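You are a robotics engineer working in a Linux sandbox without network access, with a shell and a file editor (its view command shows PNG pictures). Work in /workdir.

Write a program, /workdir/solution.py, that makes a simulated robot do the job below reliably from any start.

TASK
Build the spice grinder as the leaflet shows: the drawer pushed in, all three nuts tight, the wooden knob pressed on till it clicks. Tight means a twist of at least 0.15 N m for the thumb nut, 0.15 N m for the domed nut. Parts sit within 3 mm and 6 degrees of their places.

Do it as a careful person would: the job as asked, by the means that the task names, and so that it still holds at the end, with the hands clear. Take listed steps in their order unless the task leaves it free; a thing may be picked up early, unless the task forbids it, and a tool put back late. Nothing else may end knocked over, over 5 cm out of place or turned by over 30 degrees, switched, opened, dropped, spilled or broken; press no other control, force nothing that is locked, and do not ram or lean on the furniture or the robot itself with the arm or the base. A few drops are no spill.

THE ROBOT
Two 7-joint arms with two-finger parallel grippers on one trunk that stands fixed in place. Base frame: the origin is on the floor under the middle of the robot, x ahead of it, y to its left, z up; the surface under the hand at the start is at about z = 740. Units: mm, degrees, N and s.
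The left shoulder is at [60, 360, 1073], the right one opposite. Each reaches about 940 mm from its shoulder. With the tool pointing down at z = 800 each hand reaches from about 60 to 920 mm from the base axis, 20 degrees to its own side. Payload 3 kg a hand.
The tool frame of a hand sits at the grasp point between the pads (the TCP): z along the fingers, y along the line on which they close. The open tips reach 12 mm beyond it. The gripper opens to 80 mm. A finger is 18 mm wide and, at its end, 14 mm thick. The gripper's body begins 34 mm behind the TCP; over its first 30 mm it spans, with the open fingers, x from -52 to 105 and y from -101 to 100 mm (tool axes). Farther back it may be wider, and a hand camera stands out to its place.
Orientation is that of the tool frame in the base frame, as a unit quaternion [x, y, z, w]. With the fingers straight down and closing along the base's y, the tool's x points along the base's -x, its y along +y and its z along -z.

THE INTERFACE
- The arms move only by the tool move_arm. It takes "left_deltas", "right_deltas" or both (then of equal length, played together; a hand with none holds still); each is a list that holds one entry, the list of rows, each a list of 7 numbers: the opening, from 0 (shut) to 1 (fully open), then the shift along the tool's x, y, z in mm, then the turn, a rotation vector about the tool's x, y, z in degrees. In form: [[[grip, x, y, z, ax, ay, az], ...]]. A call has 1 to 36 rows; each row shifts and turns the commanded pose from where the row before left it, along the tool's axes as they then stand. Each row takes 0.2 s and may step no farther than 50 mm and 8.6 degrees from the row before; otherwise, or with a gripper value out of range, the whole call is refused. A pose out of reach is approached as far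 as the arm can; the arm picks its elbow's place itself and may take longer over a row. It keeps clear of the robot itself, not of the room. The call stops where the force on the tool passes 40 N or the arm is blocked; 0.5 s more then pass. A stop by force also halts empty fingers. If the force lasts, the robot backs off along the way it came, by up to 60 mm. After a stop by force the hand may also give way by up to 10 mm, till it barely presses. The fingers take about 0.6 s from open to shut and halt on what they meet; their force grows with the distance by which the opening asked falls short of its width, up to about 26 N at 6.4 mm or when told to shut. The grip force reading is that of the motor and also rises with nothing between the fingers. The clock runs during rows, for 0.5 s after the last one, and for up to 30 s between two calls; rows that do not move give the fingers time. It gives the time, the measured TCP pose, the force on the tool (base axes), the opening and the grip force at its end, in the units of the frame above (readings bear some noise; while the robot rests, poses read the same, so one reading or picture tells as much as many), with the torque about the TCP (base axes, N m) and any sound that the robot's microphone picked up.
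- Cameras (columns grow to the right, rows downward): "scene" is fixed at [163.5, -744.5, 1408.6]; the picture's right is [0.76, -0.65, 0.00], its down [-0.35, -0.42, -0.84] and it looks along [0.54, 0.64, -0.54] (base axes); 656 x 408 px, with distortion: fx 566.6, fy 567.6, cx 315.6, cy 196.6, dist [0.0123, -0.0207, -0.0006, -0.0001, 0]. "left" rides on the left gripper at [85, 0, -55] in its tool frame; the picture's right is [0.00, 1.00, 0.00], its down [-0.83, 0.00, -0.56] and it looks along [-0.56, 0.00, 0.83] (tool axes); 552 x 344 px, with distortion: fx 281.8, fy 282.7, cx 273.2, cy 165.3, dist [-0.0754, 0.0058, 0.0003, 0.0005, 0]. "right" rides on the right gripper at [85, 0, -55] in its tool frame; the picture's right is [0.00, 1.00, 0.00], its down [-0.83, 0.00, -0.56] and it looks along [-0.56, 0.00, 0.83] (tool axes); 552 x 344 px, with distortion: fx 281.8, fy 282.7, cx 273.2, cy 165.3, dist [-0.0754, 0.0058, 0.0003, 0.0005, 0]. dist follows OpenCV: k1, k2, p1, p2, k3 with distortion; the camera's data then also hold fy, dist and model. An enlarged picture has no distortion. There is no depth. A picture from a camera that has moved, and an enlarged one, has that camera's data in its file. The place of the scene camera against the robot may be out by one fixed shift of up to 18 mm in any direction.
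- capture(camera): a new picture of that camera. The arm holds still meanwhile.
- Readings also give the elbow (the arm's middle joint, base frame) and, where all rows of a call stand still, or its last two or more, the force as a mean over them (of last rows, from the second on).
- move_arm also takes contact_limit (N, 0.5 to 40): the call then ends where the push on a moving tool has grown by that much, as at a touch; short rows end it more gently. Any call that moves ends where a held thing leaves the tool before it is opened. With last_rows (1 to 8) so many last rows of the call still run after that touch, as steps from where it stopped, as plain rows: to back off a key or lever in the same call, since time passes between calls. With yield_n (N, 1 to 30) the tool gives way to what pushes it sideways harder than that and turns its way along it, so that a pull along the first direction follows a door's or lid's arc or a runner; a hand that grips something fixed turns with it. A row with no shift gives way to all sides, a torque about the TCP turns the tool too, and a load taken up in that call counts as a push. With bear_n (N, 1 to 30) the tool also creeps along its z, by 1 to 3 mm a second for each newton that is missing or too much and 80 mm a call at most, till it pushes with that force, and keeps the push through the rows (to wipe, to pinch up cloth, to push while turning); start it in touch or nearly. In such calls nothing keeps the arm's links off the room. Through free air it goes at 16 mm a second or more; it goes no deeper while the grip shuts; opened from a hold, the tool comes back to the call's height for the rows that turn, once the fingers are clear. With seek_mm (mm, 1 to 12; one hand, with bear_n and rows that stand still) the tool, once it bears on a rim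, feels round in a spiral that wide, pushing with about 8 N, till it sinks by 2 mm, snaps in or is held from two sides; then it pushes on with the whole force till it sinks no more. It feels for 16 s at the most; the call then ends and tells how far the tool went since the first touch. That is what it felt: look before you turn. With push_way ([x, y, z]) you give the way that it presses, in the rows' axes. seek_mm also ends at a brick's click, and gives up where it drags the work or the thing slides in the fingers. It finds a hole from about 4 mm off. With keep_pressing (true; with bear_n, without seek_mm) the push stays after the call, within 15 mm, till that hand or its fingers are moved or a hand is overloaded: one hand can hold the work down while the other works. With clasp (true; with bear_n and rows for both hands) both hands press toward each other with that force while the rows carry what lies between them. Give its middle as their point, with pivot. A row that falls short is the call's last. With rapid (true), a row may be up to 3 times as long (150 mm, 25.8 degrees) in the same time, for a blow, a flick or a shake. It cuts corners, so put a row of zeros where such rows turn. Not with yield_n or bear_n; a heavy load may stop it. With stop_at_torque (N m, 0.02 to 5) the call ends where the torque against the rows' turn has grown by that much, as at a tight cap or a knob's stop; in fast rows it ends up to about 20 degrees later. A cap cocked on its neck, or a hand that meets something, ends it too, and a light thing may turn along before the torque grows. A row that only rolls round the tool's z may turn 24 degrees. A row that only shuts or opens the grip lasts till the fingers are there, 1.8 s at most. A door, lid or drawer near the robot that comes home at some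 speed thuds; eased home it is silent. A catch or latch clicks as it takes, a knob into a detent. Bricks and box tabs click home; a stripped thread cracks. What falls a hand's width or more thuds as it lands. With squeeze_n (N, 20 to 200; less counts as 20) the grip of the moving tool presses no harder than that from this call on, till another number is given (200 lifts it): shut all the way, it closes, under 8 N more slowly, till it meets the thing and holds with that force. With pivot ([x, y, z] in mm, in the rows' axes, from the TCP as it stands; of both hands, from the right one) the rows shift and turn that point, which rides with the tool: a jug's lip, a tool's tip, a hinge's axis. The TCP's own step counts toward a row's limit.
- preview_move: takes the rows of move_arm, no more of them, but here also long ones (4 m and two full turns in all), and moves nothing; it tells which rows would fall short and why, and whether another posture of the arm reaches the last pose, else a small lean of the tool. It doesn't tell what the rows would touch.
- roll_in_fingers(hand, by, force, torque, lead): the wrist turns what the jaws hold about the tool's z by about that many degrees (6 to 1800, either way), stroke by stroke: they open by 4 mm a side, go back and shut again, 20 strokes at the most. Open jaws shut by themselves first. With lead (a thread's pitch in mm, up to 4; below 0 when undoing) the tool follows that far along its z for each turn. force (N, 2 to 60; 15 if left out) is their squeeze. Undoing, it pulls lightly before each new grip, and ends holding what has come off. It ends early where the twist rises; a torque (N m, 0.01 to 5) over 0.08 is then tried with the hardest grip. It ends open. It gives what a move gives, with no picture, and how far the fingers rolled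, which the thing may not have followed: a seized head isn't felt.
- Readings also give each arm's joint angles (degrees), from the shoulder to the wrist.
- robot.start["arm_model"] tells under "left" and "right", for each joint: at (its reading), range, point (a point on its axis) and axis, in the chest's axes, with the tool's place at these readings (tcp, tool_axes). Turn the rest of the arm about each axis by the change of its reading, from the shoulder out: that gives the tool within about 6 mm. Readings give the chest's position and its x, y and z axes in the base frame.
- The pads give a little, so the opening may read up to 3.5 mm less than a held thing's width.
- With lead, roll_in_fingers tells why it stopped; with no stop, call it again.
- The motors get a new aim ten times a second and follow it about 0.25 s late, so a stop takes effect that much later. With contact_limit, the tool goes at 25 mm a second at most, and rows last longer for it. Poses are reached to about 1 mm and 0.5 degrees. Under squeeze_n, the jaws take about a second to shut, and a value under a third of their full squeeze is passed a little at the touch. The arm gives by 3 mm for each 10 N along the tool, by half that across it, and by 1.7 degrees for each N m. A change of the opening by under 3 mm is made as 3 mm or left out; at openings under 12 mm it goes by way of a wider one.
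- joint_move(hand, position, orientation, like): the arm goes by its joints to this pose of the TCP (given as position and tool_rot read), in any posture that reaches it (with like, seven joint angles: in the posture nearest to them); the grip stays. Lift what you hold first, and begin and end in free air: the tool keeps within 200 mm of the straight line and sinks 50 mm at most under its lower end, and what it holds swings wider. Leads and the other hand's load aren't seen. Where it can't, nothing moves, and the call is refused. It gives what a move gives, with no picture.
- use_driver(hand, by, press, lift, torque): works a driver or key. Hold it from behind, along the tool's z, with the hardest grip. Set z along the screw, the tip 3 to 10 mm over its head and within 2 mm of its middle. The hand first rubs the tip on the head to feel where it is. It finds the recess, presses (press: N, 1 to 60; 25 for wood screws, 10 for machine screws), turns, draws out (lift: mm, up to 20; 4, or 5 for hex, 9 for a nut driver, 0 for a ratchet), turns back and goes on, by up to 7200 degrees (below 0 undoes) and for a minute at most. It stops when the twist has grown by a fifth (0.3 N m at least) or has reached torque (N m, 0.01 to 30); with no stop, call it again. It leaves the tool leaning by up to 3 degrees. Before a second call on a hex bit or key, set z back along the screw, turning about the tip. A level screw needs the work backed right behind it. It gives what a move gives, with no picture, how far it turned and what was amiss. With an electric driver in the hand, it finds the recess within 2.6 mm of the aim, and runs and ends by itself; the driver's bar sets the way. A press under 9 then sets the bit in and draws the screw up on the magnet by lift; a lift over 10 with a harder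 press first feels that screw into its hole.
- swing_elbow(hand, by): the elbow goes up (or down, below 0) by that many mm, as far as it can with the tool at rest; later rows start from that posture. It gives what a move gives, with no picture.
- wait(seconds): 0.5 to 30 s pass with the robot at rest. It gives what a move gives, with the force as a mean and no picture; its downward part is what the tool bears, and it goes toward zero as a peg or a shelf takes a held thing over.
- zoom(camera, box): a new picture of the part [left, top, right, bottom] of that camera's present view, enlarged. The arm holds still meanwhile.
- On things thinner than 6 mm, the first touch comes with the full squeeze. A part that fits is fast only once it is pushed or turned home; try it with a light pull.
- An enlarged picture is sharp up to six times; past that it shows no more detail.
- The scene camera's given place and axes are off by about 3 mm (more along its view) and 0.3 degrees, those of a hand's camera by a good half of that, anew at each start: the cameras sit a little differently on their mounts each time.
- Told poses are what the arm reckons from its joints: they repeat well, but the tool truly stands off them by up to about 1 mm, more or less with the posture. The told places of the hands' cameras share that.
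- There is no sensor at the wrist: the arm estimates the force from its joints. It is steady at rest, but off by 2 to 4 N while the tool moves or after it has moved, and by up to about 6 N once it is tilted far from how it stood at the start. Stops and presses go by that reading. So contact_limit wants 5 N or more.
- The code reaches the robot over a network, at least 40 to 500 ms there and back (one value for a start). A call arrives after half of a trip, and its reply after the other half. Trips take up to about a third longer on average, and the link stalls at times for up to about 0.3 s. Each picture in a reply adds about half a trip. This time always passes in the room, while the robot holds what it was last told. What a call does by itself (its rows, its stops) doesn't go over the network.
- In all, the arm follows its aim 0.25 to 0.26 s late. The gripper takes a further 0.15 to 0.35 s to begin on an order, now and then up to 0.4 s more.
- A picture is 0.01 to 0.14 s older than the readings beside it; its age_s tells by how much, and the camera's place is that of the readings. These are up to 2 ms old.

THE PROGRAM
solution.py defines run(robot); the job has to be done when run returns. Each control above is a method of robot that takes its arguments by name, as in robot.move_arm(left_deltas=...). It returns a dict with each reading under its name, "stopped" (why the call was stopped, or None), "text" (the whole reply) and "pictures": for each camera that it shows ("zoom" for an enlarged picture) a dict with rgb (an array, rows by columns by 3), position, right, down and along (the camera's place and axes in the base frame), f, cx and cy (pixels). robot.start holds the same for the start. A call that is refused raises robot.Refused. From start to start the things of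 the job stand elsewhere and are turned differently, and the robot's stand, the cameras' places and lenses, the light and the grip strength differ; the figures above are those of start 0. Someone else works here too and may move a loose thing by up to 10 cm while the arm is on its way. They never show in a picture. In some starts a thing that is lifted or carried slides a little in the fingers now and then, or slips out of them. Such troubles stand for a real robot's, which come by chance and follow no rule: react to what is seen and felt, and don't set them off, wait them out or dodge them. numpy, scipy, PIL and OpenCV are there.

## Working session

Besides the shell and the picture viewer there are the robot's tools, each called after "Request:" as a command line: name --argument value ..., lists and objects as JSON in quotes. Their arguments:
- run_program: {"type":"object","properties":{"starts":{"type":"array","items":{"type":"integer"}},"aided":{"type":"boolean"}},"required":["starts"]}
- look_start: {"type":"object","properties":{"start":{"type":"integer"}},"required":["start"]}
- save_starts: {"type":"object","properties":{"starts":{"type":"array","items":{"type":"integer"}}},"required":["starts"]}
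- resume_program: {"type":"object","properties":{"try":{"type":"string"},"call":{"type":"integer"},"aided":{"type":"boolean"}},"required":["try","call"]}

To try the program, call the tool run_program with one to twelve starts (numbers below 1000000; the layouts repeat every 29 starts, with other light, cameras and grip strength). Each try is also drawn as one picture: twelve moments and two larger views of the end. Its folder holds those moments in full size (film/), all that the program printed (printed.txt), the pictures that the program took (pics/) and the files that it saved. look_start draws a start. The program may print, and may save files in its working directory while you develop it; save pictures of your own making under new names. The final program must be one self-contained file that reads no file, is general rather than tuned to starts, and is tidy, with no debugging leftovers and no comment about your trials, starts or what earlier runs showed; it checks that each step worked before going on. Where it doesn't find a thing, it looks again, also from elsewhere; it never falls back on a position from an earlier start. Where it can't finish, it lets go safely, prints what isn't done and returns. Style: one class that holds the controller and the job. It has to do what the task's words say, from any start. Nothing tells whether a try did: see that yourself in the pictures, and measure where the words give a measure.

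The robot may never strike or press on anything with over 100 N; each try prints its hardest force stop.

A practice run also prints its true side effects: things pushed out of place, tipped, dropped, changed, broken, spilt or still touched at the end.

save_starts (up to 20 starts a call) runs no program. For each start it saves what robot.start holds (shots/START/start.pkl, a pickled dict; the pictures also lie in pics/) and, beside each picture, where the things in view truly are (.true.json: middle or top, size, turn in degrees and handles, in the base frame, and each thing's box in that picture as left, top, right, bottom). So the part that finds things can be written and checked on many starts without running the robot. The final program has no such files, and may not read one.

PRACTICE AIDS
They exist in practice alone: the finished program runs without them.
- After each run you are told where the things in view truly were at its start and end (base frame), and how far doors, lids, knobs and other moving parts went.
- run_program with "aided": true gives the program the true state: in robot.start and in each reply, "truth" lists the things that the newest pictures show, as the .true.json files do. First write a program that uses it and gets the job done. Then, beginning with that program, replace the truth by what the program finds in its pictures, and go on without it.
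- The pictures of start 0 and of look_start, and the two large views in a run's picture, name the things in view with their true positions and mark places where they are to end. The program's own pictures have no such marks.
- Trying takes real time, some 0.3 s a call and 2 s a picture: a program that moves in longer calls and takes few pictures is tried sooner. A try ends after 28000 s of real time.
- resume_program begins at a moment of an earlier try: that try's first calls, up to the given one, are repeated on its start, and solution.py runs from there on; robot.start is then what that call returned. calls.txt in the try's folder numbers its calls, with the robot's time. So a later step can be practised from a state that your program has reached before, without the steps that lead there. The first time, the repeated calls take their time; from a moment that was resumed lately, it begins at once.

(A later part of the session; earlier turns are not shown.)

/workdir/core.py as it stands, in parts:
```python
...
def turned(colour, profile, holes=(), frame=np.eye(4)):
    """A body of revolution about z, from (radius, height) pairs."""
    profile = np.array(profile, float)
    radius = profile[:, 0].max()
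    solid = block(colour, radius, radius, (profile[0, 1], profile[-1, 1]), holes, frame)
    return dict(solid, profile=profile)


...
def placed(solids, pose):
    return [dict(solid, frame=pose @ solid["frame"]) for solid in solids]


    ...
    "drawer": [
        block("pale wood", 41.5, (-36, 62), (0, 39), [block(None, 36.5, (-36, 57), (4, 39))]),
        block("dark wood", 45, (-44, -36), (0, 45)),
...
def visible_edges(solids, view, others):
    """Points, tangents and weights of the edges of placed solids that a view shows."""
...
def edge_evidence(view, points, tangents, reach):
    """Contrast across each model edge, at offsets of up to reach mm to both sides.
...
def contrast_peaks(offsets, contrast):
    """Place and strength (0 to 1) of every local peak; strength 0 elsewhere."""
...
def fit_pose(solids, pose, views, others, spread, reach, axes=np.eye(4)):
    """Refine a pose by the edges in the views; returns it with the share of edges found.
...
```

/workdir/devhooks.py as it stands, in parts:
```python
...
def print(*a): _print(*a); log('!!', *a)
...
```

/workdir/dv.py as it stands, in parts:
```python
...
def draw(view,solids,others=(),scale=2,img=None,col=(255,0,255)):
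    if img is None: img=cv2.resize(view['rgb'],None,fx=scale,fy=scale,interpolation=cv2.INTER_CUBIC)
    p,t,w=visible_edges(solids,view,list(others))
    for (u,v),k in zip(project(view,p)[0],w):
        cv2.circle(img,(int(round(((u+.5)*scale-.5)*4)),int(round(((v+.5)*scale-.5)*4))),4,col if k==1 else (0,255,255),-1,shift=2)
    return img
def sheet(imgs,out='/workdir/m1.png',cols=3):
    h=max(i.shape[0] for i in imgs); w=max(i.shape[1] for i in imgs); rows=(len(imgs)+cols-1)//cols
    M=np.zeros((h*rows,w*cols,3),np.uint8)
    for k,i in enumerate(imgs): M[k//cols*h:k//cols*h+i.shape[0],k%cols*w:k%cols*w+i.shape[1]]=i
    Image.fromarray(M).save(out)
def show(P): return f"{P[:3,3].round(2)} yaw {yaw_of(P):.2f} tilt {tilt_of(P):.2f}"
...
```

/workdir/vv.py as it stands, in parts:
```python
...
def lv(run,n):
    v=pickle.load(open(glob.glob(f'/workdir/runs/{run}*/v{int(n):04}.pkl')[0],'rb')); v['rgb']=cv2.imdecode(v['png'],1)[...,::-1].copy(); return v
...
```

```bash
cd /workdir && sed -n 1,330p src/70_job*
```

```text
    def check_neighbours(self, name, view):
        """Stop if something that should show near a part is gone from its place."""
        for other in self.loose:
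            if norm(self.loose[other][:2, 3] - self.loose[name][:2, 3]) < 170:
                solids = placed(SOLIDS[other], self.loose[other])
                colour = main_colour(solids)
                points = np.vstack([surface_points(s, 2) for s in solids if s["colour"] == colour])
                votes = colour_votes([view], colour, points, self.solids())
                if len(votes) > 0.15 * len(points) and votes.mean() < 0.15:
                    raise RuntimeError(f"the {other} has been moved")

    # ------------------------------------------------------------ taking and putting down

    def pick(self, name, hand, way):
        self.stand_by(*set(HANDS) - {hand})
        self.opening[hand] = way["opening"]
        before = self.loose[name] @ way["taken"] @ shift(z=-45)
        self.travel(hand, raised(before, HIGH - before[2, 3]))
        self.check_neighbours(name, self.look(hand))
        if not self.move(hand, before):
            raise RuntimeError(f"the hand met something over the {name}")
        self.relocate(name, self.look(hand, carry(self.loose[name], cloud(name))))
        grasp = self.loose[name] @ way["taken"]
        self.close_in(hand, grasp)
        self.set_opening(hand, 0)
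        if abs(self.gap(hand) - way["width"]) > min(4.0, way["width"] / 2):
            self.set_opening(hand, way["opening"])
            self.withdraw(hand, 45)
            raise RuntimeError(f"the fingers missed the {name}")
        self.load = dict(hand=hand, name=name, grasp=way["grasp"], width=way["width"])
        if name != "case":
            self.move(hand, raised(self.tool(hand), 22), step=6)
            self.check_grip()

    def let_go(self):
        """Open the fingers and draw them back; returns where the part was left."""
        hand, name = self.load["hand"], self.load["name"]
        pose = self.pose_of(name)
        self.set_opening(hand, self.gap(hand) + 9)
        self.load, self.loose[name] = None, pose
        self.withdraw(hand, 45)
        return pose

    def put_down(self, goal):
        hand, name = self.load["hand"], self.load["name"]
        self.travel(hand, raised(goal, 18) @ self.load["grasp"], floor=0)
        self.check_load([self.look(hand, carry(self.pose_of(name), cloud(name)))])
        self.settle(hand, raised(goal, 12) @ self.load["grasp"])
        self.move(hand, raised(goal, -2) @ self.load["grasp"], step=3, contact_limit=6)
        left = self.let_go()
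        self.loose[name] = on_table(*left[:2, 3], yaw_of(left))

    def slide_case(self, goal):
        """The case is too heavy to hang from its rim, so it is drawn over the table."""
        hand = self.load["hand"]
        grasp = self.load["grasp"] = inv(self.loose["case"]) @ self.tool(hand)
        path = [raised(pose, 2) @ grasp for pose in table_path(self.loose["case"], goal, 6, 2.5)]
        arrived = self.follow(hand, path + [raised(path[-1], -2)])
        self.let_go()
        self.check_case(hand, 6)
        if not arrived:
            raise RuntimeError("the case was held up on its way")

    # ------------------------------------------------------------ thinking ahead

    def kept_free(self, case, lane):
        """The room that is needed to bring the case to a pose, and to work on it there."""
        rooms = placed([CASE_ROOM, *DRAWER_ROOM] if lane else [CASE_ROOM], case)
        return rooms + [room for pose in table_path(self.loose["case"], case, 25, 12)
                        for room in placed([SLIDING_ROOM], pose)]

    def free_places(self, name, case):
        """Spots where a part is handy and in no one's way, each as poses with their costs."""
        own, points = cloud(name), self.points(name)
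        middle = (own[:, :2].min(axis=0) + own[:, :2].max(axis=0)) / 2
        radius = norm(own[:, :2] - middle, axis=1).max()
        spots = np.array([(x, y, TABLE_Z + np.ptp(own[:, 2]))
                          for x in range(440, 741, 20) for y in range(-440, 441, 20)])
        gaps = [cKDTree(points[points[:, 2] > TABLE_Z + z, :2]).query(spots[:, :2])[0] - margin
                for z, margin in ((-5, 25), (35, 45))]
        gaps += [distance_to(room, carry(inv(room["frame"]), spots))
                 for room in self.kept_free(case, "drawer" not in self.fitted)]
        free = np.min(gaps, axis=0) - radius
        costs = (norm(spots - self.pose_of(name)[:3, 3], axis=1) / 80 + np.abs(spots[:, 1]) / 200
                 + np.maximum(0, 35 - free) / 6)
        yaws = (-45, 0, 45, 135, 180, 225)
        if is_round(name) or name == "drawer":
            yaws = range(0, 360, 30) if is_round(name) else range(-135, -44, 30)
        chosen = []
        for k in np.argsort(costs):
            if free[k] > 0 and all(norm(spots[k] - spots[other]) > 60 for other in chosen):
                chosen.append(k)
        return [[(on_table(*spots[k, :2], yaw) @ shift(*-middle), costs[k]) for yaw in yaws]
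                for k in chosen]

    def covered(self, name):
        """Whether something lies on a part."""
        return clearances(SOLIDS[name], [raised(self.loose[name], 7)], self.points(name))[0] < -0.5

    def neighbour(self, name):
        """The nearest small part beside a given one."""
        own = cKDTree(carry(self.loose[name], cloud(name)))
        gaps = {other: own.query(carry(pose, cloud(other)))[0].min()
                for other, pose in self.loose.items() if other in SEATS and other != name}
        if min(gaps.values(), default=np.inf) > 90:
            raise RuntimeError(f"the {name} is out of reach")
        return min(gaps, key=gaps.get)

    @contextlib.contextmanager
    def imagined(self):
        """Moves that are thought out in here leave the known places as they were."""
        saved = dict(self.loose), dict(self.fitted)
        try:
            yield
        finally:
            self.loose, self.fitted = saved

    def seats(self, name):
        """The poses in the case's frame in which a part may be fitted."""
        if name == "crank":
            return self.crank_seats()
        seat = levelled(self.fitted["crank"]) @ shift(90, 0, 8) if name == "knob" else SEATS[name][0]
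        if name == "drawer":
            return [seat @ shift(y=-48)]
        return [seat @ turn(z=yaw) for yaw in range(0, 360, 15 if is_round(name) else 180)]

    def plan_fitting(self, name):
        return self.plan(name, [(self.loose["case"] @ seat, 0) for seat in self.seats(name)], True)

    def places_aside(self, name, case):
        return [place for spot in self.free_places(name, case)[:8] for place in spot]

    def places_to_fit_from(self, name, case):
        places = []
        for spot in self.free_places(name, case):
            for group in [spot] if is_round(name) else [[place] for place in spot]:
                with self.imagined():
                    self.loose[name] = group[0][0]
                    places += group if self.plan_fitting(name) else []
            if len(places) >= 5 * len(spot):
                break
        return places

    def think_move(self, name, places, case, may_clear=True):
        """Moves that bring a part to one of places(name, case), after what hems it in."""
        moves = []
        for _ in range(3 if may_clear else 1):
            choice = self.plan(name, places(name, case), False)
            if choice:
                self.loose[name] = choice[2]
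                return moves + [(name, *choice)]
            if may_clear:
                moves += self.think_move(self.neighbour(name), self.places_aside, case, False)
        raise RuntimeError(f"the {name} cannot be taken")

    def think_slide(self, station):
        """Moves that bring the case to a station, changing the hold where one won't do."""
        path, moves = [self.loose["case"], *table_path(self.loose["case"], station, 25, 8)], []
        while len(path) > 1:
            points, options = self.points("case"), []
            for _, takers in self.takers("case", holds("case", path[0], False)):
                for cost, hand, way in takers:
                    costs = self.strain(hand, [p @ way["taken"] for p in path], way["opening"], points)
                    count = np.argmax(np.append(costs, np.inf))
                    options.append((cost + costs[:count].max(initial=0) - 30 * count, count, hand, way))
            _, count, hand, way = min(options, key=lambda option: option[0], default=[0] * 4)
            if count < 2 or len(moves) > 2:
                raise RuntimeError("the case cannot be brought there")
            path = path[count - 1:]
            self.loose["case"] = path[0]
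            moves.append(("case", hand, way, path[0]))
        return moves

    def think_fitting(self, name):
        """The moves that make a part ready to be fitted, and the plan for fitting it."""
        moves, case = [], self.loose["case"]
        if not self.plan_fitting(name):
            moves = self.think_move(name, self.places_to_fit_from, case)
        return moves, self.plan_fitting(name)

    def carry_out(self, moves):
        for name, hand, way, goal in moves:
            self.pick(name, hand, way)
            (self.slide_case if name == "case" else self.put_down)(goal)

    def take(self, name):
        """Pick a part up in a hold that can fit it; returns the seat that it is to go to."""
        for _ in range(3):
            with self.imagined():
                moves, (hand, way, goal) = self.think_fitting(name)
            if not moves:
                self.pick(name, hand, way)
                return inv(self.loose["case"]) @ goal
            self.carry_out(moves)
        raise RuntimeError(f"no hold was found for the {name}")

    def in_the_way(self, case):
        """The things that would hinder bringing the case to a pose, or the work there."""
        names, slack = [], 7 * (case is self.loose["case"])
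        for lane, group in ((False, {"drawer"}), (True, self.loose.keys() - {"case", "drawer"})):
            points = {name: carry(self.loose[name], cloud(name)[::9]) for name in group}
            owners = np.repeat(list(points), [len(own) for own in points.values()])
            points = np.vstack(list(points.values()))
            for room in self.kept_free(case, lane):
                names += owners[inside(room, carry(inv(room["frame"]), points), slack)].tolist()
        return sorted(set(names))

    def stations(self):
        """Poses for the case, handiest first, each with the parts that lie in its way."""
        now = self.loose["case"]
        poses = [on_table(x, y, yaw) for x, y, yaw in itertools.product(
            range(560, 701, 20), range(-80, 101, 20), range(-195, 16, 15))]
        if 550 < now[0, 3] < 710 and abs(now[1, 3]) < 110 and now[1, 0] < 0.4:
            poses.append(now)
        options = []
        for pose in poses:
            names = self.in_the_way(pose)
            if not {"leaflet", "rest"} & set(names):
                cost = (7 * len(names) + 10 * (pose is not now) + norm(pose[:2, 3] - now[:2, 3]) / 80
                        + norm(pose[:2, 3] - (610, 0)) / 20 + abs(wrap(yaw_of(pose) + 90)) / 100
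                        + abs(wrap(yaw_of(pose) - yaw_of(now))) / 60)
                options.append((cost, pose, names))
        tried = []
        for _, pose, names in sorted(options, key=lambda option: option[0]):
            if all(norm((inv(pose) @ other - np.eye(4)) @ (0, 80, 0, 1)) > 35 for other in tried):
                tried.append(pose)
                yield pose, names

    def rehearse(self):
        """Think the building through; returns the first part that could not be fitted."""
        for name, (seat, _) in SEATS.items():
            try:
                self.think_fitting(name)
            except RuntimeError:
                return name
            self.fitted[name] = seat
            del self.loose[name]
        return None

    def think_station(self):
        """Moves that bring the case where the hands can work, and parts where they can get them."""
        for station, first in itertools.islice(self.stations(), 40):
            while len(set(first)) == len(first):
                with self.imagined():
                    try:
                        moves = [move for name in first
                                 for move in self.think_move(name, self.places_aside, station)]
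                        if station is not self.loose["case"]:
                            moves += self.think_slide(station)
                    except RuntimeError:
                        break
                    first.append(self.rehearse())
                if first[-1] is None:
                    return moves
        raise RuntimeError("there is no room to work on the case")

    # ------------------------------------------------------------ the steps

    def station_case(self):
        for _ in range(5):
            moves = self.think_station()
            if not moves:
                return
            self.carry_out(moves)

    def check_case(self, hand, doubt=2):
        """Measure the case from where a hand is; returns the view."""
        view = self.look(hand)
        case = self.measure("case", [view], (doubt, doubt, 1, 0.25, 0.25, doubt / 2), reach=3 * doubt)
        if case is None:
            raise RuntimeError("the case is not where it was")
        self.loose["case"] = case
        return view

    def aim(self, name, seat):
        """Measure the case and the part in hand; returns the pose the part is to reach."""
        hand = self.load["hand"]
        view, held = self.check_case(hand), carry(self.pose_of(name), cloud(name))
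        close = self.look(hand, held) if np.ptp(held, axis=0).max() < 70 else view
        self.check_load([close])
        goal = self.loose["case"] @ seat
        if name in GUIDES:
            guide, point = GUIDES[name]
            pose = self.measure(guide, [view, close], (0.4, 0.4, 1, 0.3, 0.3, 0.5), reach=3)
            goal[:2, 3] = carry(self.pose_of(guide) if pose is None else pose, point)[:2]
        return goal

    def bear_down(self, hand, poses, force, **options):
        """Move through poses while pressing straight down."""
        down = [float(value) for value in -self.tool(hand)[2, :3]]
        self.follow(hand, poses, bear_n=force, push_way=down, **options)

    def lower(self, name, seat, slack):
        """Lower the part in hand on to its seat, until it is no more than slack above it."""
        hand, entry = self.load["hand"], SEATS[name][1] - seat[2, 3]
        top = self.points(*self.loose.keys() - {"case"}, name)[:, 2].max() - TABLE_Z - seat[2, 3]
        goal = self.loose["case"] @ seat
        self.travel(hand, raised(goal, max(top, entry) + 12) @ self.load["grasp"], floor=0)
        if top > entry + 10:
            goal = self.aim(name, seat)
            self.settle(hand, raised(goal, top + 8) @ self.load["grasp"])

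        def left():
            return self.pose_of(name)[2, 3] - goal[2, 3]

        for _ in range(3):
            self.move(hand, raised(goal, entry + 8) @ self.load["grasp"], step=10)
            goal = self.aim(name, seat)
            self.settle(hand, raised(goal, entry + 2.5) @ self.load["grasp"])
            self.move(hand, raised(goal, -2) @ self.load["grasp"], step=3, contact_limit=6)
            if left() > slack:
                self.bear_down(hand, [self.tool(hand)] * 4, 9, seek_mm=4)
            if left() <= slack:
                return goal
            self.move(hand, raised(self.tool(hand), max(0, entry + 8 - left())), step=5)
        raise RuntimeError(f"the {name} does not go on")

    def sighted(self, hand, name):
        """Measure the case and a part on it; tells whether the part was seen."""
        self.check_case(hand)
        close, guesses = self.look(hand, carry(self.pose_of(name), cloud(name))), ()
        if name == "crank":
            hub = self.loose["case"] @ SEATS[name][0] @ turn(z=yaw_of(self.fitted[name]))
            guesses = [hub @ turn(z=yaw) @ shift(20) @ turn(y=droop) @ shift(-20)
                       for yaw in range(-15, 16, 5) for droop in (0, 6, 13)]
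        pose = self.measure(name, [close], (0.6, 0.6, 3, 1, 1, 2), reach=7, guesses=guesses)
        if pose is not None:
            self.fitted[name] = inv(self.loose["case"]) @ pose
        return pose is not None
```

```bash
cd /workdir && sed -n 330,600p src/70_job*; cat devhooks.py e1.py dv.py vf.py vv.py lg.sh sm.sh ed.py build.py
```

```text
    def seated(self, name, seat, tolerance=2.5):
        error = inv(seat) @ self.fitted[name]
        return norm(error[:3, 3]) < tolerance and tilt_of(error) < 2 * tolerance

    def leave(self, name, seat, tolerance=2.5):
        """Let go of the part in hand, and see that it stays in its seat."""
        hand = self.load["hand"]
        self.let_go()
        self.fitted[name] = seat
        del self.loose[name]
        if not (self.sighted(hand, name) and self.seated(name, seat, tolerance)):
            self.loose[name] = self.loose["case"] @ self.fitted.pop(name)
            raise RuntimeError(f"the {name} is not seated")
        if name != "crank":
            self.fitted[name] = seat

    def fit_part(self, name, above=0.0):
        """Put a part on; nuts and the knob come to rest some way above their seats."""
        seat = self.take(name)
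        self.lower(name, seat, above + (6.5 if name == "bridge" else 3.5))
        self.leave(name, raised(seat, above), 2.5 + above / 2)

    def fit_drawer(self):
        self.take("drawer")
        hand, seat = self.load["hand"], SEATS["drawer"][0]
        self.travel(hand, self.loose["case"] @ seat @ shift(0, 20, 150) @ self.load["grasp"], floor=0)
        self.check_case(hand)
        self.travel(hand, self.loose["case"] @ seat @ shift(0, -122, 10) @ self.load["grasp"], floor=0)
        for side, rise in ((0, 0), (0, 0), (1, 0), (-1, 0), (0, 1), (0, -1)):
            self.check_load([self.look(hand)])
            goal = self.loose["case"] @ seat @ shift(side, 0, 1.2 + rise)
            self.settle(hand, goal @ shift(y=-112) @ self.load["grasp"])
            self.move(hand, goal @ shift(y=-39) @ self.load["grasp"], step=4, contact_limit=6)
            if (inv(goal) @ self.pose_of("drawer"))[1, 3] > -60:
                self.let_go()
                self.fitted["drawer"] = inv(self.loose["case"]) @ self.loose.pop("drawer")
                return
            self.move(hand, goal @ shift(y=-114) @ self.load["grasp"], step=5)
        raise RuntimeError("the drawer does not go in")

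    def reach_for(self, name, poses, opening, hands=HANDS, twist=0, back=45):
        """Bring the handiest hand before one of some poses given in a fitted part's frame."""
        frame, points, options = levelled(self.pose_of(name)), self.points(name), []
        for hand in hands:
            costs = self.strain(hand, [frame @ pose for pose in poses], opening, points, twist)
            way = norm(self.tool(hand)[:3, 3] - frame[:3, 3]) / 100
            options.append((costs.min() + way, hand, np.argmin(costs)))
        cost, hand, best = min(options)
        if cost == np.inf:
            raise RuntimeError(f"the {name} is out of reach")
        self.stand_by(*set(hands) - {hand})
        self.opening[hand] = 80.0 if opening == 0 else opening
        self.travel(hand, frame @ poses[best] @ shift(z=-back), floor=0)
        self.sighted(hand, name)
        self.opening[hand] = opening
        return hand, levelled(self.pose_of(name)) @ poses[best]

    def close_in(self, hand, pose):
        """Go the last stretch to a pose along the tool, feeling for anything in the way."""
        self.settle(hand, pose @ shift(z=-38))
        if not self.move(hand, pose, step=5, contact_limit=10):
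            self.withdraw(hand, 45)
            raise RuntimeError(f"the {hand} hand met something")
        self.settle(hand, pose)

    def push_drawer(self):
        seat, touch = SEATS["drawer"][0], shift(0, -72, 30) @ turn(z=90) @ DOWN
        hand, before = self.reach_for("drawer", [shift(y=-18) @ touch], 0, back=140)
        home = self.loose["case"] @ seat @ touch
        self.move(hand, raised(before, 38))
        self.close_in(hand, before)
        self.move(hand, home @ shift(x=-6), step=3, contact_limit=8)
        self.fitted["drawer"] = seat @ shift(y=min(0, -(inv(home) @ self.tool(hand))[0, 3]))
        self.move(hand, self.tool(hand) @ shift(x=12), step=6)
        self.opening[hand] = 80.0
        self.travel(hand, home @ shift(-40, 0, -140), floor=0)
        if not (self.sighted(hand, "drawer") and self.seated("drawer", seat)):
            raise RuntimeError("the drawer is not home")

    def reach_round(self, name, hands=HANDS, twist=0):
        """Put an open hand round a round part that is on the grinder; returns the hand."""
        height, width = ROUND_HOLDS[name]
        poses = [shift(z=height) @ turn(z=a) @ DOWN for a in range(0, 360, 15)]
        hand, grasp = self.reach_for(name, poses, width + 12, hands, twist)
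        self.close_in(hand, grasp)
        return hand

    def roll(self, hand, degrees):
        """Spin a nut down lightly, until the twist rises or it has gone so far."""
        wrist, reply = self.reading[hand + "_joint angles"][6], dict(stopped=None)
        while degrees > 60 and not reply["stopped"]:
            reply = self.call("roll_in_fingers", hand=hand, by=min(degrees, 1800), force=15,
                              torque=0.2, lead=1.0)
            degrees -= max(reply["fingers rolled"], 300)
        self.opening[hand] = self.gap(hand)
        back = np.linspace(0, wrist - self.reading[hand + "_joint angles"][6], 21)
        self.follow(hand, [self.tool(hand) @ turn(z=angle) for angle in back[1:]])

    def wring(self, hand):
        """Turn a nut with the hardest grip. It is tight once its corners push the jaws apart."""
        middle, opening = self.tool(hand), self.opening[hand]
        for _ in range(4):
            self.move(hand, middle @ turn(z=-45))
            self.set_opening(hand, 0)
            gaps = []
            for angle in range(-37, 46, 9):
                self.move(hand, middle @ turn(z=angle))
                gaps.append(self.gap(hand))
            self.set_opening(hand, opening)
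            if np.max(gaps - np.minimum.accumulate(gaps)) > 0.55:
                break
        self.move(hand, middle)
        return np.max(gaps - np.minimum.accumulate(gaps)) > 0.55

    def tighten(self, name, hands=HANDS, turns=None):
        """Turn a nut tight, or just run it down by some turns."""
        hand, tight = self.reach_round(name, hands, twist=50), False
        for _ in range(1 if turns else 4):
            self.roll(hand, 360 * (turns or 9))
            tight = not turns and self.wring(hand)
            if tight:
                break
        self.withdraw(hand, 45)
        self.fitted[name] = shift(z=SEATS[name][0][2, 3] - self.fitted[name][2, 3]) @ self.fitted[name]
        seen = self.sighted(hand, name)
        if not turns and not (tight and seen and self.seated(name, SEATS[name][0])):
            raise RuntimeError(f"the {name} is not tight")

    def crank_seats(self):
        """Seats in which one hand can hold the crank still while the other turns its nut."""
        case, points, options = self.loose["case"], self.points("crank"), []
        nut = [case @ shift(z=180) @ turn(z=a) @ DOWN for a in range(0, 360, 60)]
        for holder, turner, side in (("left", "right", 1), ("right", "left", -1)):
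            yaws = np.arange(100, 171, 10)
            seats = [SEATS["crank"][0] @ turn(z=side * yaw - yaw_of(case)) for yaw in yaws]
            costs = self.strain(holder, [case @ seat @ CRANK_FORK for seat in seats], 30, points)
            costs += self.strain(turner, nut, 36, points).min() + np.abs(yaws - 130) / 10
            options += [(cost, seat) for cost, seat in zip(costs, seats) if cost < np.inf]
        return [seat for _, seat in sorted(options, key=lambda option: option[0])[:4]]

    def fit_crank(self):
        """Put the crank on the shaft, and twist it until it sinks over the square."""
        seat = self.take("crank")
        hand = self.load["hand"]
        goal = self.lower("crank", seat, 11.5)
        for angles in (range(0, 50, 2), range(48, -50, -2), range(-48, 1, 2)):
            start = self.tool(hand) @ turn(z=-angles[0])
            self.bear_down(hand, [start @ turn(z=angle) for angle in angles], 5)
        if self.pose_of("crank")[2, 3] > goal[2, 3] + 3.5:
            raise RuntimeError("the crank does not sink over the square")
        self.leave("crank", seat, 8)

    def tighten_domed_nut(self):
        """One hand keeps the crank from turning while the other turns the nut."""
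        holder = HANDS[int(self.pose_of("crank")[1, 0] < 0)]
        turner, = set(HANDS) - {holder}
        self.stand_by(turner)
        fork = shift(z=SEATS["crank"][0][2, 3] - self.fitted["crank"][2, 3]) @ CRANK_FORK
        self.close_in(*self.reach_for("crank", [fork], 40, [holder]))
        self.set_opening(holder, 20)
        self.tighten("domed nut", [turner])
        self.fitted["crank"] = SEATS["crank"][0] @ turn(z=yaw_of(self.fitted["crank"]))
        self.stand_by(turner)
        self.set_opening(holder, 40)
        self.withdraw(holder, 60)
        self.stand_by(holder)

    def swing_crank(self):
        """Turn the shaft by its nut until the crank points as the leaflet shows."""
        for _ in range(6):
            angle = np.clip(-wrap(yaw_of(self.fitted["crank"])), -70, 70)
            if abs(angle) < 1.5:
                return
            hand = self.reach_round("domed nut", twist=abs(angle))
            opening = self.opening[hand]
            self.set_opening(hand, 0)
            self.move(hand, self.tool(hand) @ turn(z=-angle))
            self.set_opening(hand, opening)
            self.withdraw(hand, 45)
            self.fitted["crank"] = self.fitted["crank"] @ turn(z=angle)
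            self.sighted(hand, "crank")
        raise RuntimeError("the crank does not point the right way")

    def press_knob(self):
        poses = [shift(z=52) @ turn(z=a) @ DOWN for a in range(0, 360, 15)]
        hand, over = self.reach_for("knob", poses, 0)
        self.move(hand, over @ shift(z=-3), step=10)
        self.settle(hand, over)
        self.move(hand, over @ shift(z=15), step=2, contact_limit=6)
        for force in (12, 20, 30):
            self.bear_down(hand, [self.tool(hand)] * 8, force)
            if "click" in self.reading["text"]:
                break
        self.withdraw(hand, 20)
        self.opening[hand] = 80.0
        self.withdraw(hand, 25)
        self.sighted(hand, "knob")

    def steps(self):
        step = functools.partial
        first, second = "first thumb nut", "second thumb nut"
        return [
            ("find", self.survey),
            ("case", self.station_case),
            ("drawer", self.fit_drawer),
            ("push", self.push_drawer),
            *[(name, step(self.fit_part, name)) for name in ("ring", "shaft", "hopper", "bridge")],
            (first, step(self.fit_part, first, 6)),
            ("run down", step(self.tighten, first, turns=5.4)),
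            (second, step(self.fit_part, second, 6)),
            ("tighten second", step(self.tighten, second)),
            ("tighten first", step(self.tighten, first)),
            *[(name, step(self.fit_part, name)) for name in ("bushing", "collar")],
            ("crank", self.fit_crank),
            ("domed nut", step(self.fit_part, "domed nut", 6)),
            ("tighten domed", self.tighten_domed_nut),
            ("swing", self.swing_crank),
            ("knob", step(self.fit_part, "knob", 4)),
            ("press", self.press_knob),
            ("swing back", self.swing_crank),
        ]

    def clear_hands(self):
        """After trouble: draw both hands back, with what they hold."""
        for hand in sorted(HANDS, key=lambda h: -self.tool(h)[2, 3]):
            if self.carried(hand):
                self.move(hand, raised(self.tool(hand), 10), step=5)
            elif self.tool(hand)[2, 3] < HIGH - 20:
                self.set_opening(hand, min(80, self.gap(hand) + 9))
                self.withdraw(hand, 45)

    def recover(self):
        """Look the table over again, and put down what is still in hand."""
        self.clear_hands()
        self.survey()
        if self.load:
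            hand, name, grasp = (self.load[key] for key in ("hand", "name", "grasp"))
            places = self.places_aside(name, self.loose["case"])
            costs = self.strain(hand, [place @ grasp for place, _ in places], self.gap(hand) + 9,
                                self.points(name)) + [cost for _, cost in places]
            self.stand_by(*set(HANDS) - {hand})
            self.put_down(places[np.argmin(costs)][0])

    def attempt(self, label, step):
        for tries in range(5):
            try:
                if tries:
                    self.recover()
                step()
                return True
            except (RuntimeError, self.robot.Refused) as trouble:
                print(f"{label}: {trouble}")
        return False

    def build(self):
        steps = self.steps()
        while steps and self.attempt(*steps[0]):
            del steps[0]
        self.clear_hands()
        self.stand_by(*HANDS)
        print("Not done: " + ", ".join(label for label, _ in steps) if steps else "The grinder is built.")


def run(robot):
    GrinderBuilder(robot).build()
import pickle, time, os, traceback, glob
np.set_printoptions(precision=2, suppress=True, linewidth=200)
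LOG = open('log.txt', 'w', buffering=1)
VIEWS = []
def log(*a): LOG.write(" ".join(map(str, a)) + "\n")
_print = print
def print(*a): _print(*a); log('!!', *a)
def show(P): return 'None' if P is None else f"{P[:3,3].round(2)} y{yaw_of(P):.2f} t{tilt_of(P):.2f}"
_fit = fit_pose; LAST = {}
def fit_pose(*a, **k):
    P, q = _fit(*a, **k); (q > LAST.get('q', -1)) and LAST.update(q=q, P=P); return P, q
_share = colour_share
def colour_share(*a):
    c = _share(*a); LAST['c'] = c; return c
TRUE = {'spice grinder case':'case','grinder drawer':'drawer','grinding ring':'ring','cone shaft':'shaft','copper hopper':'hopper','iron bridge':'bridge','white bushing':'bushing','notched collar':'collar','red crank':'crank','domed nut':'domed nut','wooden knob':'knob','thumb nut':'thumb nut'}
class Dev(GrinderBuilder):
    n = 0; truth = {}; nv = 0; t0 = time.time()
    def call(self, control, **kw):
        r = super().call(control, **kw); self.n += 1
        seen = {}
        if self.trace is not None:
            h = 'left' if 'left_deltas' in kw else 'right'; self.trace.append(f"{r[h+'_finger_gap']}/{r[h+'_wrist_torque'][2]}")
        for t in r.get('truth') or []: seen.setdefault(TRUE.get(t['name']), []).append(t)
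        self.truth.update(seen)
        extra = ' | '.join(l[:200] for l in r['text'].split('\n') if not l.startswith(('left_','right_','chest','clock','left joints','right joints','stops so','stopped')))
        if control not in ('capture', 'zoom'):
            hs = [kw['hand']] if 'hand' in kw else [h for h in HANDS if h + '_deltas' in kw]; h = (hs + ["left"])[0]
            opts = {k: v for k, v in kw.items() if not k.endswith('deltas') and k not in ('hand', 'push_way')}
            if r['stopped'] or extra or opts or VERBOSE:
                log(f"   #{self.n} {r['clock']:.0f}s {h[0]} {opts} p{r[h+'_position']} F{r[h+'_wrist_force']} gap {r[h+'_finger_gap']} {(r['stopped'] or '')[:90]} {extra}")
        return r
    def look(self, hand, around=None):
        v = super().look(hand, around); self.nv += 1; v['n'] = self.n
        pickle.dump(dict({k: x for k, x in v.items() if k != 'rgb'}, png=cv2.imencode('.png', v['rgb'][..., ::-1])[1], poses={n: self.pose_of(n) for n in self.names()}, truth=dict(self.truth), load=self.load, fitted=dict(self.fitted)), open(f'v{self.n:04}.pkl', 'wb'))
        return v
    def measure(self, name, views, *a, **k):
        LAST.clear(); P0 = self.pose_of(name); P = super().measure(name, views, *a, **k)
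        if views:
            Q = LAST['P']; T = self.truth.get('thumb nut' if 'thumb' in name else name); s = ''
            if T:
                size = max(x['high'][2] for x in SOLIDS[name][:2] if x['frame'][2,2] > .9) if name not in ('case', 'crank') else 147 if name == 'case' else 25
                c = carry(Q, (44 * (name == 'crank'), 0, size / 2)); t = min(T, key=lambda t: norm(c - t['centre']))
                s = f"true-err {c - t['centre']} yaw {t['yaw']} tilt {t['tilt']}"
            d = inv(views[0]['tool'])[:3, :3]
            log(f"  see #{views[-1]['n']} {name}: {'OK' if P is not None else 'FAIL'} q{LAST['q']:.2f} c{LAST['c']:.2f} {show(Q)} moved(tool) {d @ (Q - P0)[:3, 3]} {d @ rotation_of(Q @ inv(P0))} {s}")
        return P
    def settle(self, hand, pose):
        n = self.n; super().settle(hand, pose); e = inv(pose) @ self.tool(hand)
        if self.n - n > 4 or VERBOSE: log(f"  settle {self.n - n} calls err {e[:3,3]} {rotation_of(e)}")
    def pick(self, name, hand, way):
        P = self.loose[name] @ way['taken']; h, lean = heading_and_lean(P)
        log(f" pick {name} {hand} at {P[:3,3].round(0)} heading {h:.0f} lean {lean.round(0)}"); super().pick(name, hand, way); log(f"  gap {self.gap(hand)}")
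    def put_down(self, goal): log(f" put down {show(goal)}"); super().put_down(goal)
    def slide_case(self, goal): log(f" slide {show(goal)}"); super().slide_case(goal)
    def survey(self):
        v = super().survey(); log(' survey', {n[:6]: (*P[:2, 3].round().tolist(), round(yaw_of(P))) for n, P in self.loose.items()}); return v
    def sighted(self, hand, name):
        ok = super().sighted(hand, name); log(f"  sighted {name} {ok} {show(self.fitted[name])}"); return ok
    def wring(self, hand):
        self.trace = []; ok = super().wring(hand); log('  wring', ok, *self.trace); self.trace = None; return ok
    trace = None
    def recover(self):
        self.mark('RECOVER'); super().recover(); self.mark('RECOVERED')
    def attempt(self, label, step):
        self.mark(label); return super().attempt(label, step)
    STATE = ('opening', 'camera_fix', 'table_colour', 'loose', 'fitted', 'load', 'arms', 'n', 'lens', 'reading')
    def mark(self, label):
        log(f"== {label} (call {self.n}, {self.reading['clock']:.0f} s, real {time.time() - self.t0:.0f})")
        pickle.dump({k: getattr(self, k, None) for k in self.STATE} | dict(reading={k: v for k, v in self.reading.items() if k not in ('pictures', 'truth')}), open(f'state{self.n:04}.pkl', 'wb'))
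    def devrun(self, first=None, last=None, retry=True):
        go = first is None
        for label, step in self.steps():
            go = go or label == first
            if go:
                try:
                    if retry:
                        if not self.attempt(label, step): return
                    else: self.mark(label); step()
                except Exception: log(traceback.format_exc()[-900:]); print('FAILED', label); return
                if label == last: break
        self.mark('end')
VERBOSE = False
def resumed(robot, tr, n):
    b = Dev(robot); b.__dict__.update(pickle.load(open(f'/workdir/runs/{tr}/state{n:04}.pkl', 'rb')), reading=dict(b.reading)); return b
def run(robot):
    Dev(robot).devrun()
def run(robot):
    b=resumed(robot,'031_start14',341)
    b.devrun(first='crank',retry=False)
import json,glob,os,sys,time,pickle
sys.path.insert(0,'/workdir')
import build
_t=build.text()
if open('/workdir/core.py').read()!=_t: open('/workdir/core.py','w').write(_t)
from core import *
from PIL import Image
np.set_printoptions(precision=2,suppress=True,linewidth=160)
def loadview(path,gap=80):
    d=json.load(open(path[:-4]+'.json'))
    cam=np.eye(4); M=np.array([d['right'],d['down'],d['along']]).T; u,_,vt=np.linalg.svd(M); cam[:3,:3]=u@vt; cam[:3,3]=d['position']
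    v=dict(rgb=np.array(Image.open(path).convert('RGB')),camera=cam,fx=d['f'],fy=d.get('fy',d['f']),cx=d['cx'],cy=d['cy'],dist=d.get('dist',[0]*5),path=path)
    v['tool']=cam@inv(MOUNT); v['hands']=placed(finger_solids(gap),v['tool'])
    return v
MOUNT=np.eye(4); MOUNT[:3,:3]=np.array([[0,1,0],[-0.827,0,-0.5623],[-0.5623,0,0.827]]).T; MOUNT[:3,3]=85,0,-55
NAMES={'spice grinder case':'case','grinder drawer':'drawer','grinding ring':'ring','cone shaft':'shaft','copper hopper':'hopper','iron bridge':'bridge','white bushing':'bushing','notched collar':'collar','red crank':'crank','domed nut':'domed nut','wooden knob':'knob','grinder parts rest':'rest','leaflet':'leaflet'}
def truepose(t):
    tl=t['tilt']; c=t['centre']
    if t['name']=='red crank' and tl: R=turn(z=t['yaw'])@turn(y=tl)
    elif t['name']=='wooden knob' and tl>45: R=turn(z=t['yaw']-180)@turn(y=tl)
    else: R=turn(z=t['yaw'])
    P=shift(*c)@R@shift(z=-t['size'][2]/2)
    if tl==0 and t['foot_top_z'][0] in (740,750): P[2,3]=t['foot_top_z'][0]
    return P@shift(-44) if t['name']=='red crank' else P
def truth(start):
    f=glob.glob(f'/workdir/runs/01[23]_start{start}/truth.json')[0]; T=json.load(open(f)); out={}
    for n,l in T.items():
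        if n=='thumb nut':
            for k,t in zip(('first','second'),l): out[k+' thumb nut']=truepose(t)
        else: out[NAMES[n]]=truepose(l[0])
    return out
def survey(start):
    d=glob.glob(f'/workdir/runs/01[23]_start{start}')[0]
    return [loadview(f) for f in sorted(glob.glob(d+'/pics/*.png')) if '/000_' not in f]
def draw(view,solids,others=(),scale=2,img=None,col=(255,0,255)):
    if img is None: img=cv2.resize(view['rgb'],None,fx=scale,fy=scale,interpolation=cv2.INTER_CUBIC)
    p,t,w=visible_edges(solids,view,list(others))
    for (u,v),k in zip(project(view,p)[0],w):
        cv2.circle(img,(int(round(((u+.5)*scale-.5)*4)),int(round(((v+.5)*scale-.5)*4))),4,col if k==1 else (0,255,255),-1,shift=2)
    return img
def sheet(imgs,out='/workdir/m1.png',cols=3):
    h=max(i.shape[0] for i in imgs); w=max(i.shape[1] for i in imgs); rows=(len(imgs)+cols-1)//cols
    M=np.zeros((h*rows,w*cols,3),np.uint8)
    for k,i in enumerate(imgs): M[k//cols*h:k//cols*h+i.shape[0],k%cols*w:k%cols*w+i.shape[1]]=i
    Image.fromarray(M).save(out)
def show(P): return f"{P[:3,3].round(2)} yaw {yaw_of(P):.2f} tilt {tilt_of(P):.2f}"
def calibrated(start):
    V=survey(start)
    for h in (0,1):
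        P,q=fit_pose(OPEN_PADS,np.eye(4),[dict(v,camera=MOUNT,hands=[]) for v in V[h::2]],[],(3,3,3,.01,.01,.01),9)
        for v in V[h::2]: v['camera']=v['tool']@inv(P)@MOUNT; v['hand']=HANDS[h]
    return V
def ready(start):
    V=calibrated(start)
    for h in (0,1):
        t=table_colour(V[h::2])
        for v in V[h::2]: v['table']=t
    return V
def offline(run,n,start=1):
    st=pickle.load(open(f'/workdir/shots/{start}/start.pkl','rb'))
    class R: pass
    r=R(); r.start=st
    b=GrinderBuilder(r); b.__dict__.update(pickle.load(open(glob.glob(f'/workdir/runs/{run}*/state{n:04}.pkl')[0],'rb'))); return b
# usage: vf.py run n:name[:spread] ... : fits a part in saved views (from the believed pose) and draws it
from dv import *
from vv import lv
run=sys.argv[1]; imgs=[]; o=dict(a.split('=') for a in sys.argv[2:] if '=' in a)
for a in [a for a in sys.argv[2:] if '=' not in a]:
    n,name,*sp=a.split(':'); v=lv(run,n); P=v['poses'][name]
    others=[s for m,Q in v['poses'].items() if m!=name for s in placed(SOLIDS[m],Q)]
    sp=[float(x) for x in sp[0].split(',')] if sp else (2,2,.5,.3,.3,1)
    Q,q=fit_pose(SOLIDS[name],P,[v],others,sp,5)
    print(n,name,show(Q),round(q,2),(Q-P)[:3,3],[t['centre'] for t in v['truth'].get('thumb nut' if 'thumb' in name else name,[])])
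    sc=float(o.get('w',640))/v['rgb'].shape[1]
    img=cv2.resize(v['rgb'],None,fx=sc,fy=sc,interpolation=cv2.INTER_CUBIC)
    img=np.clip((img/255.)**(1/float(o.get('gain',1.4)))*255,0,255).astype(np.uint8)
    draw(v,placed(SOLIDS[name],Q),others,sc,img); cv2.putText(img,str(n),(4,16),0,.6,(255,255,0),2); imgs.append(img)
sheet(imgs,cols=int(o.get('cols',2)))
# usage: vv.py run n1 n2 ... [names=a,b] : draws the saved views with the believed poses
from dv import *
def lv(run,n):
    v=pickle.load(open(glob.glob(f'/workdir/runs/{run}*/v{int(n):04}.pkl')[0],'rb')); v['rgb']=cv2.imdecode(v['png'],1)[...,::-1].copy(); return v
if __name__=='__main__':
    run=sys.argv[1]; ns=[a for a in sys.argv[2:] if '=' not in a]; o=dict(a.split('=') for a in sys.argv[2:] if '=' in a)
    imgs=[]
    for n in ns:
        v=lv(run,n); sc=float(o.get('w',640))/v['rgb'].shape[1]
        img=cv2.resize(v['rgb'],None,fx=sc,fy=sc,interpolation=cv2.INTER_CUBIC)
        if 'gain' in o: img=np.clip((img/255.)**(1/float(o['gain']))*255,0,255).astype(np.uint8)
        for name,P in v['poses'].items():
            if o.get('names','all')=='all' or name in o['names'].split(','):
                others=[s for m,Q in v['poses'].items() if m!=name for s in placed(SOLIDS[m],Q)]
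                draw(v,placed(SOLIDS[name],P),others,sc,img)
        cv2.putText(img,str(n),(4,16),0,.6,(255,255,0),2); imgs.append(img)
    sheet(imgs,cols=int(o.get('cols',2)))
# usage: lg.sh run 'from label'
sed -n "/== $2/,\$p" runs/$1*/log.txt | grep -v "see #[0-9]* case: OK" | sed 's/moved(tool)/mv/; s/true-err/err/; s/stopped in row/stop row/; s/the force on the tool changed by as much as was asked.*/contact/; s/  */ /g' | cut -c1-${3:-170}
for d in runs/$1*; do echo -n "$d: "; grep "^==\|^!!" $d/log.txt | grep -v RECOVER | sed 's/== //; s/ (call /@/; s/, [0-9]* s, real [0-9]*)//' | cut -c1-120 | tr '\n' ';'; grep "^==" $d/log.txt | tail -1; done
class F:
    def __init__(s,name): import glob; s.p=glob.glob(f'/workdir/src/{name}*')[0] if name[0].isdigit() else name; s.s=open(s.p).read()
    def rep(s,a,b):
        assert s.s.count(a)>=1,('missing',a); s.s=s.s.replace(a,b); s.save(); return s
    def cut(s,a,b,new):
        i=s.s.index(a); j=s.s.index(b,i+1) if b else len(s.s); s.s=s.s[:i]+new+s.s[j:]; s.save(); return s
    def save(s): open(s.p,'w').write(s.s)
import glob,sys
def text(dev=False):
    s='\n'.join(open(f).read().rstrip('\n')+'\n' for f in sorted(glob.glob('/workdir/src/*.py')))
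    return s
if __name__=='__main__':
    s=text()
    open('/workdir/core.py','w').write(s)
    extra=''.join('\n\n'+open(f).read() for f in sys.argv[1:] if f!='core')
    if sys.argv[1:]!=['core']: open('/workdir/solution.py','w').write(s+extra)
```

```bash
cd /workdir && sh lg.sh 032 "swing" 220 | head -80; python vf.py 032 461:knob 469:knob 477:knob
```

```text
== swing (call 429, 1129 s, real 513)
 see #432 domed nut: OK q0.68 c0.45 [677.17 23.68 899.78] y60.98 t0.18 mv [-0.29 -0.3 -0.87] [ 0.02 -0.2 0. ] err [0.14 0.66 0.28] yaw 162.0 tilt 1
 sighted domed nut True [ -0.43 -2.13 161.31] y-165.01 t0.09
 #435 1138s l {'contact_limit': 10} p[677.8, 23.2, 914.8] F[1.3, -0.4, 0.7] gap 36.1 
 see #442 crank: OK q0.61 c0.76 [678.44 23.48 896.72] y177.48 t0.90 mv [ 0.39 1.55 -8. ] [0.51 0.67 0.68] err [-0.37 0.54 6.72] yaw 177.0 tilt 0
 sighted crank True [ -0.91 -1.32 158. ] y-48.34 t0.84
 see #445 domed nut: OK q0.78 c0.54 [677.54 23.42 899.39] y60.72 t0.25 mv [-0.22 -0.55 0.51] [-0.09 -0.17 -0. ] err [-0.5 0.44 -0.11] yaw -127.0 tilt 0
 sighted domed nut True [ -0.2 -1.58 160.79] y-165.00 t0.29
 #447 1152s l {'contact_limit': 10} p[677.6, 22.8, 914.0] F[0.7, -1.5, 1.0] gap 37.0 
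 see #456 crank: OK q0.70 c0.72 [677.9 22.01 889.3 ] y-134.18 t0.27 mv [ 1.06 -0.52 6.36] [-0.13 -0.98 0.04] err [-0.73 -1.6 -1.26] yaw -134.0 tilt 0
 sighted crank True [ 0.12 -0.77 151.64] y-0.05 t0.41
== knob (call 456, 1161 s, real 535)
 pick knob right at [ 591. -227. 756.] heading -105 lean [-0. 50. 0.]
 see #461 knob: OK q0.41 c0.82 [ 600.6 -200.12 751.18] y-103.19 t79.93 mv [ 0.03 2.32 -0.23] [ 1.7 0. -1.41] err [-0.55 -0.85 0.42] yaw 27.0 tilt 80
 #464 1178s r {'contact_limit': 10} p[594.9, -228.0, 757.0] F[-0.5, 2.8, 0.6] gap 46.2 
 gap 28.8
 put down [ 599.97 -180.04 740. ] y60.00 t0.00
 see #469 knob: OK q0.57 c0.62 [ 596.56 -183.68 759.79] y60.16 t1.90 mv [ 2.85 0.37 -4.14] [-0.45 1.86 0.27] err [-2.97 -4.29 1.28] yaw -132.0 tilt 1
 #471 1193s r {'contact_limit': 6} p[601.6, -177.3, 768.4] F[-2.1, 0.9, -0.2] gap 28.8 stop row 5 (right hand): contact
 pick knob right at [ 600. -180. 769.] heading 0 lean [-0. -0. 0.]
 see #477 knob: FAIL q0.33 c0.84 [ 600.8 -175.61 741.03] y60.12 t0.03 mv [-0.9 4.56 -1.04] [-0.02 -0.02 -0. ] err [-1.21 0.39 1.53] yaw -133.0 tilt 0
e: self.mark(label); step()
 ~~~~^^
 File "solution.py", line 1518, in fit_part
 seat = self.take(name)
 File "solution.py", line 1361, in take
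 self.pick(name, hand, way)
 ~~~~~~~~~^^^^^^^^^^^^^^^^^
 File "solution.py", line 1818, in pick
 log(f" pick {name} {hand} at {P[:3,3].round(0)} heading {h:.0f} lean {lean.round(0)}"); super().pick(name, hand, way); log(f" gap {self.gap(hand)}")
 ~~~~~~~~~~~~^^^^^^^^^^^^^^^^^
 File "solution.py", line 1191, in pick
 self.relocate(name, self.look(hand, carry(self.loose[name], cloud(name))))
 ~~~~~~~~~~~~~^^^^^^^^^^^^^^^^^^^^^^^^^^^^^^^^^^^^^^^^^^^^^^^^^^^^^^^^^^^^^
 File "solution.py", line 1154, in relocate
 raise RuntimeError(f"the {name} is not where it was")
RuntimeError: the knob is not where it was

!! FAILED knob
461 knob [ 601.36 -200.31  751.16] yaw -104.81 tilt 79.95 0.4 [ 2.95 -0.97  0.17] [[597.0, -217.0, 754.0]]
469 knob [ 599.02 -179.94  758.18] yaw 60.17 tilt 0.12 0.52 [-0.12 -0.01  0.55] [[600.0, -179.0, 777.0]]
477 knob [ 601.08 -175.61  740.63] yaw 60.12 tilt 0.03 0.32 [1.17 4.56 0.63] [[602.0, -176.0, 758.0]]
```

View /workdir/m1.png

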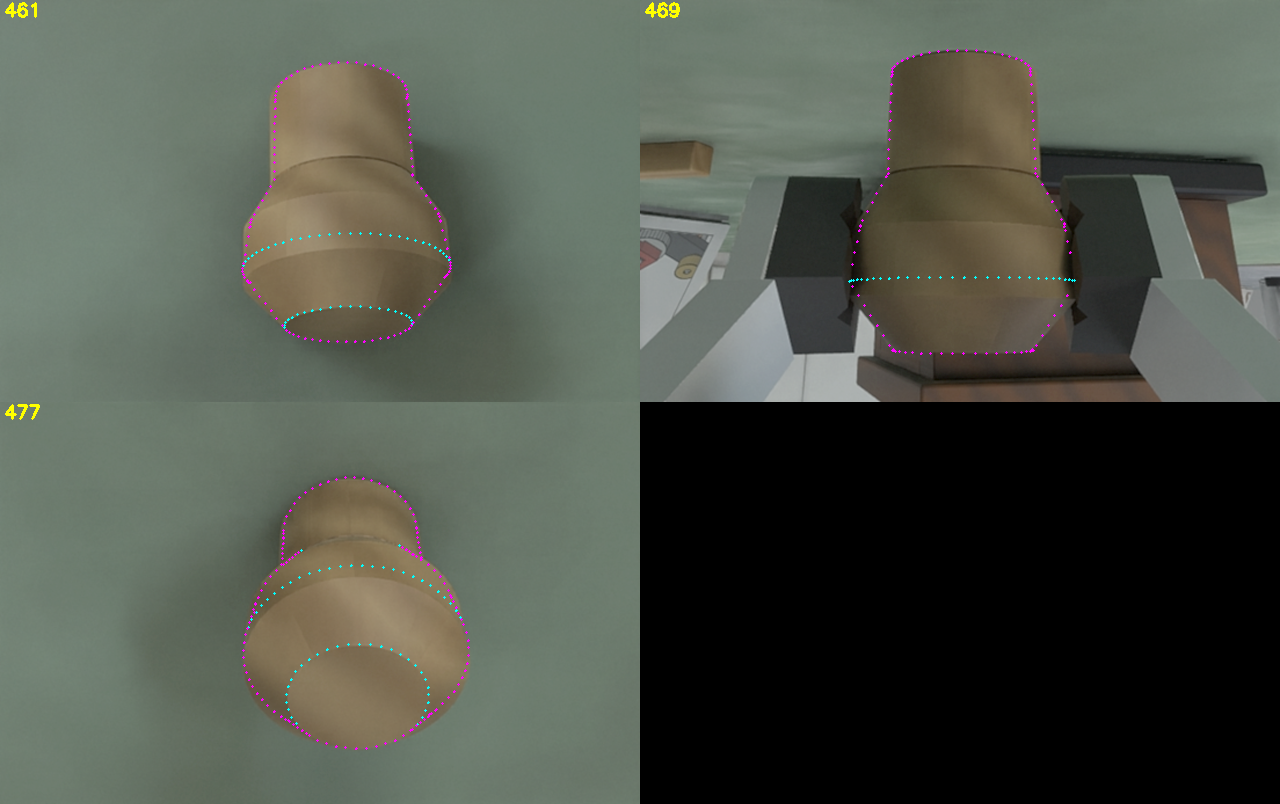

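```bash
cd /workdir && cat > t15.py <<'E'
from dv import *
from vv import lv
from scipy.optimize import minimize
V=[lv('032',n) for n in (461,469,477)]
print([v['truth']['knob'] for v in V][-1])
P=[v['poses']['knob'] for v in V]
SP=[(2,2,.5,.3,.3,2),(2,2,2,1,1,1),(3,3,.5,.3,.3,.3)]
def prof(p): return [(p[0],0),(p[0],p[1]),(p[2],p[3]),(p[2],p[4]),(p[5],p[6])]
p=np.array([10.9,17.5,15,23,30,9,36.5])
def sc(p,P):
    S=[turned('pale wood',prof(p))]; tot=0
    for v,Q in zip(V,P):
        pts,t,w=visible_edges(placed(S,Q),v,[])
        o,c,_=edge_evidence(v,pts,t,1.5); pl,st=contrast_peaks(o,c)
        tot+=np.mean((st*np.exp(-.5*(pl/.3)**2)).max(axis=1))
    return tot/3
for it in range(4):
    S=[turned('pale wood',prof(p))]
    r=[fit_pose(S,Q,[v],[],sp,5) for v,Q,sp in zip(V,[v['poses']['knob'] for v in V],SP)]
    P=[x[0] for x in r]; print([round(x[1],2) for x in r],[show(Q) for Q in P],sc(p,P))
    for k in list(range(7))*2:
        c=[p+np.eye(7)[k]*d for d in np.arange(-1.2,1.21,.2)]; p=c[np.argmax([sc(q,P) for q in c])]
    print(p,sc(p,P))
S=[turned('pale wood',prof(p))]
sheet([draw(v,placed(S,Q),[],640/v['rgb'].shape[1]) for v,Q in zip(V,P)],cols=2)
E
OMP_NUM_THREADS=1 python t15.py
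```

```text
[{'name': 'wooden knob', 'centre': [602.0, -176.0, 758.0], 'size': [30.0, 30.0, 37.0], 'yaw': -133.0, 'tilt': 0, 'foot_top_z': [740.0, 777.0]}]
[0.6, 0.61, 0.55] ['[ 600.84 -200.7   751.39] yaw -103.86 tilt 80.00', '[ 598.58 -180.06  758.65] yaw 60.17 tilt 0.42', '[ 601.58 -175.64  740.88] yaw 60.12 tilt 0.09'] 0.5691221820391
[10.9 15.5 14.8 22.2 30.4  9.  36.5] 0.6533860856379988
[0.67, 0.72, 0.63] ['[ 600.85 -200.71  751.45] yaw -103.93 tilt 80.01', '[ 598.55 -180.01  758.66] yaw 60.17 tilt 0.85', '[ 601.51 -175.65  740.94] yaw 60.12 tilt 0.09'] 0.6644889391513648
[10.9 15.5 14.8 22.2 30.4  9.  36.5] 0.6644889391513648
[0.67, 0.72, 0.63] ['[ 600.85 -200.71  751.45] yaw -103.93 tilt 80.01', '[ 598.55 -180.01  758.66] yaw 60.17 tilt 0.85', '[ 601.51 -175.65  740.94] yaw 60.12 tilt 0.09'] 0.6644889391513648
[10.9 15.5 14.8 22.2 30.4  9.  36.5] 0.6644889391513648
[0.67, 0.72, 0.63] ['[ 600.85 -200.71  751.45] yaw -103.93 tilt 80.01', '[ 598.55 -180.01  758.66] yaw 60.17 tilt 0.85', '[ 601.51 -175.65  740.94] yaw 60.12 tilt 0.09'] 0.6644889391513648
[10.9 15.5 14.8 22.2 30.4  9.  36.5] 0.6644889391513648
```

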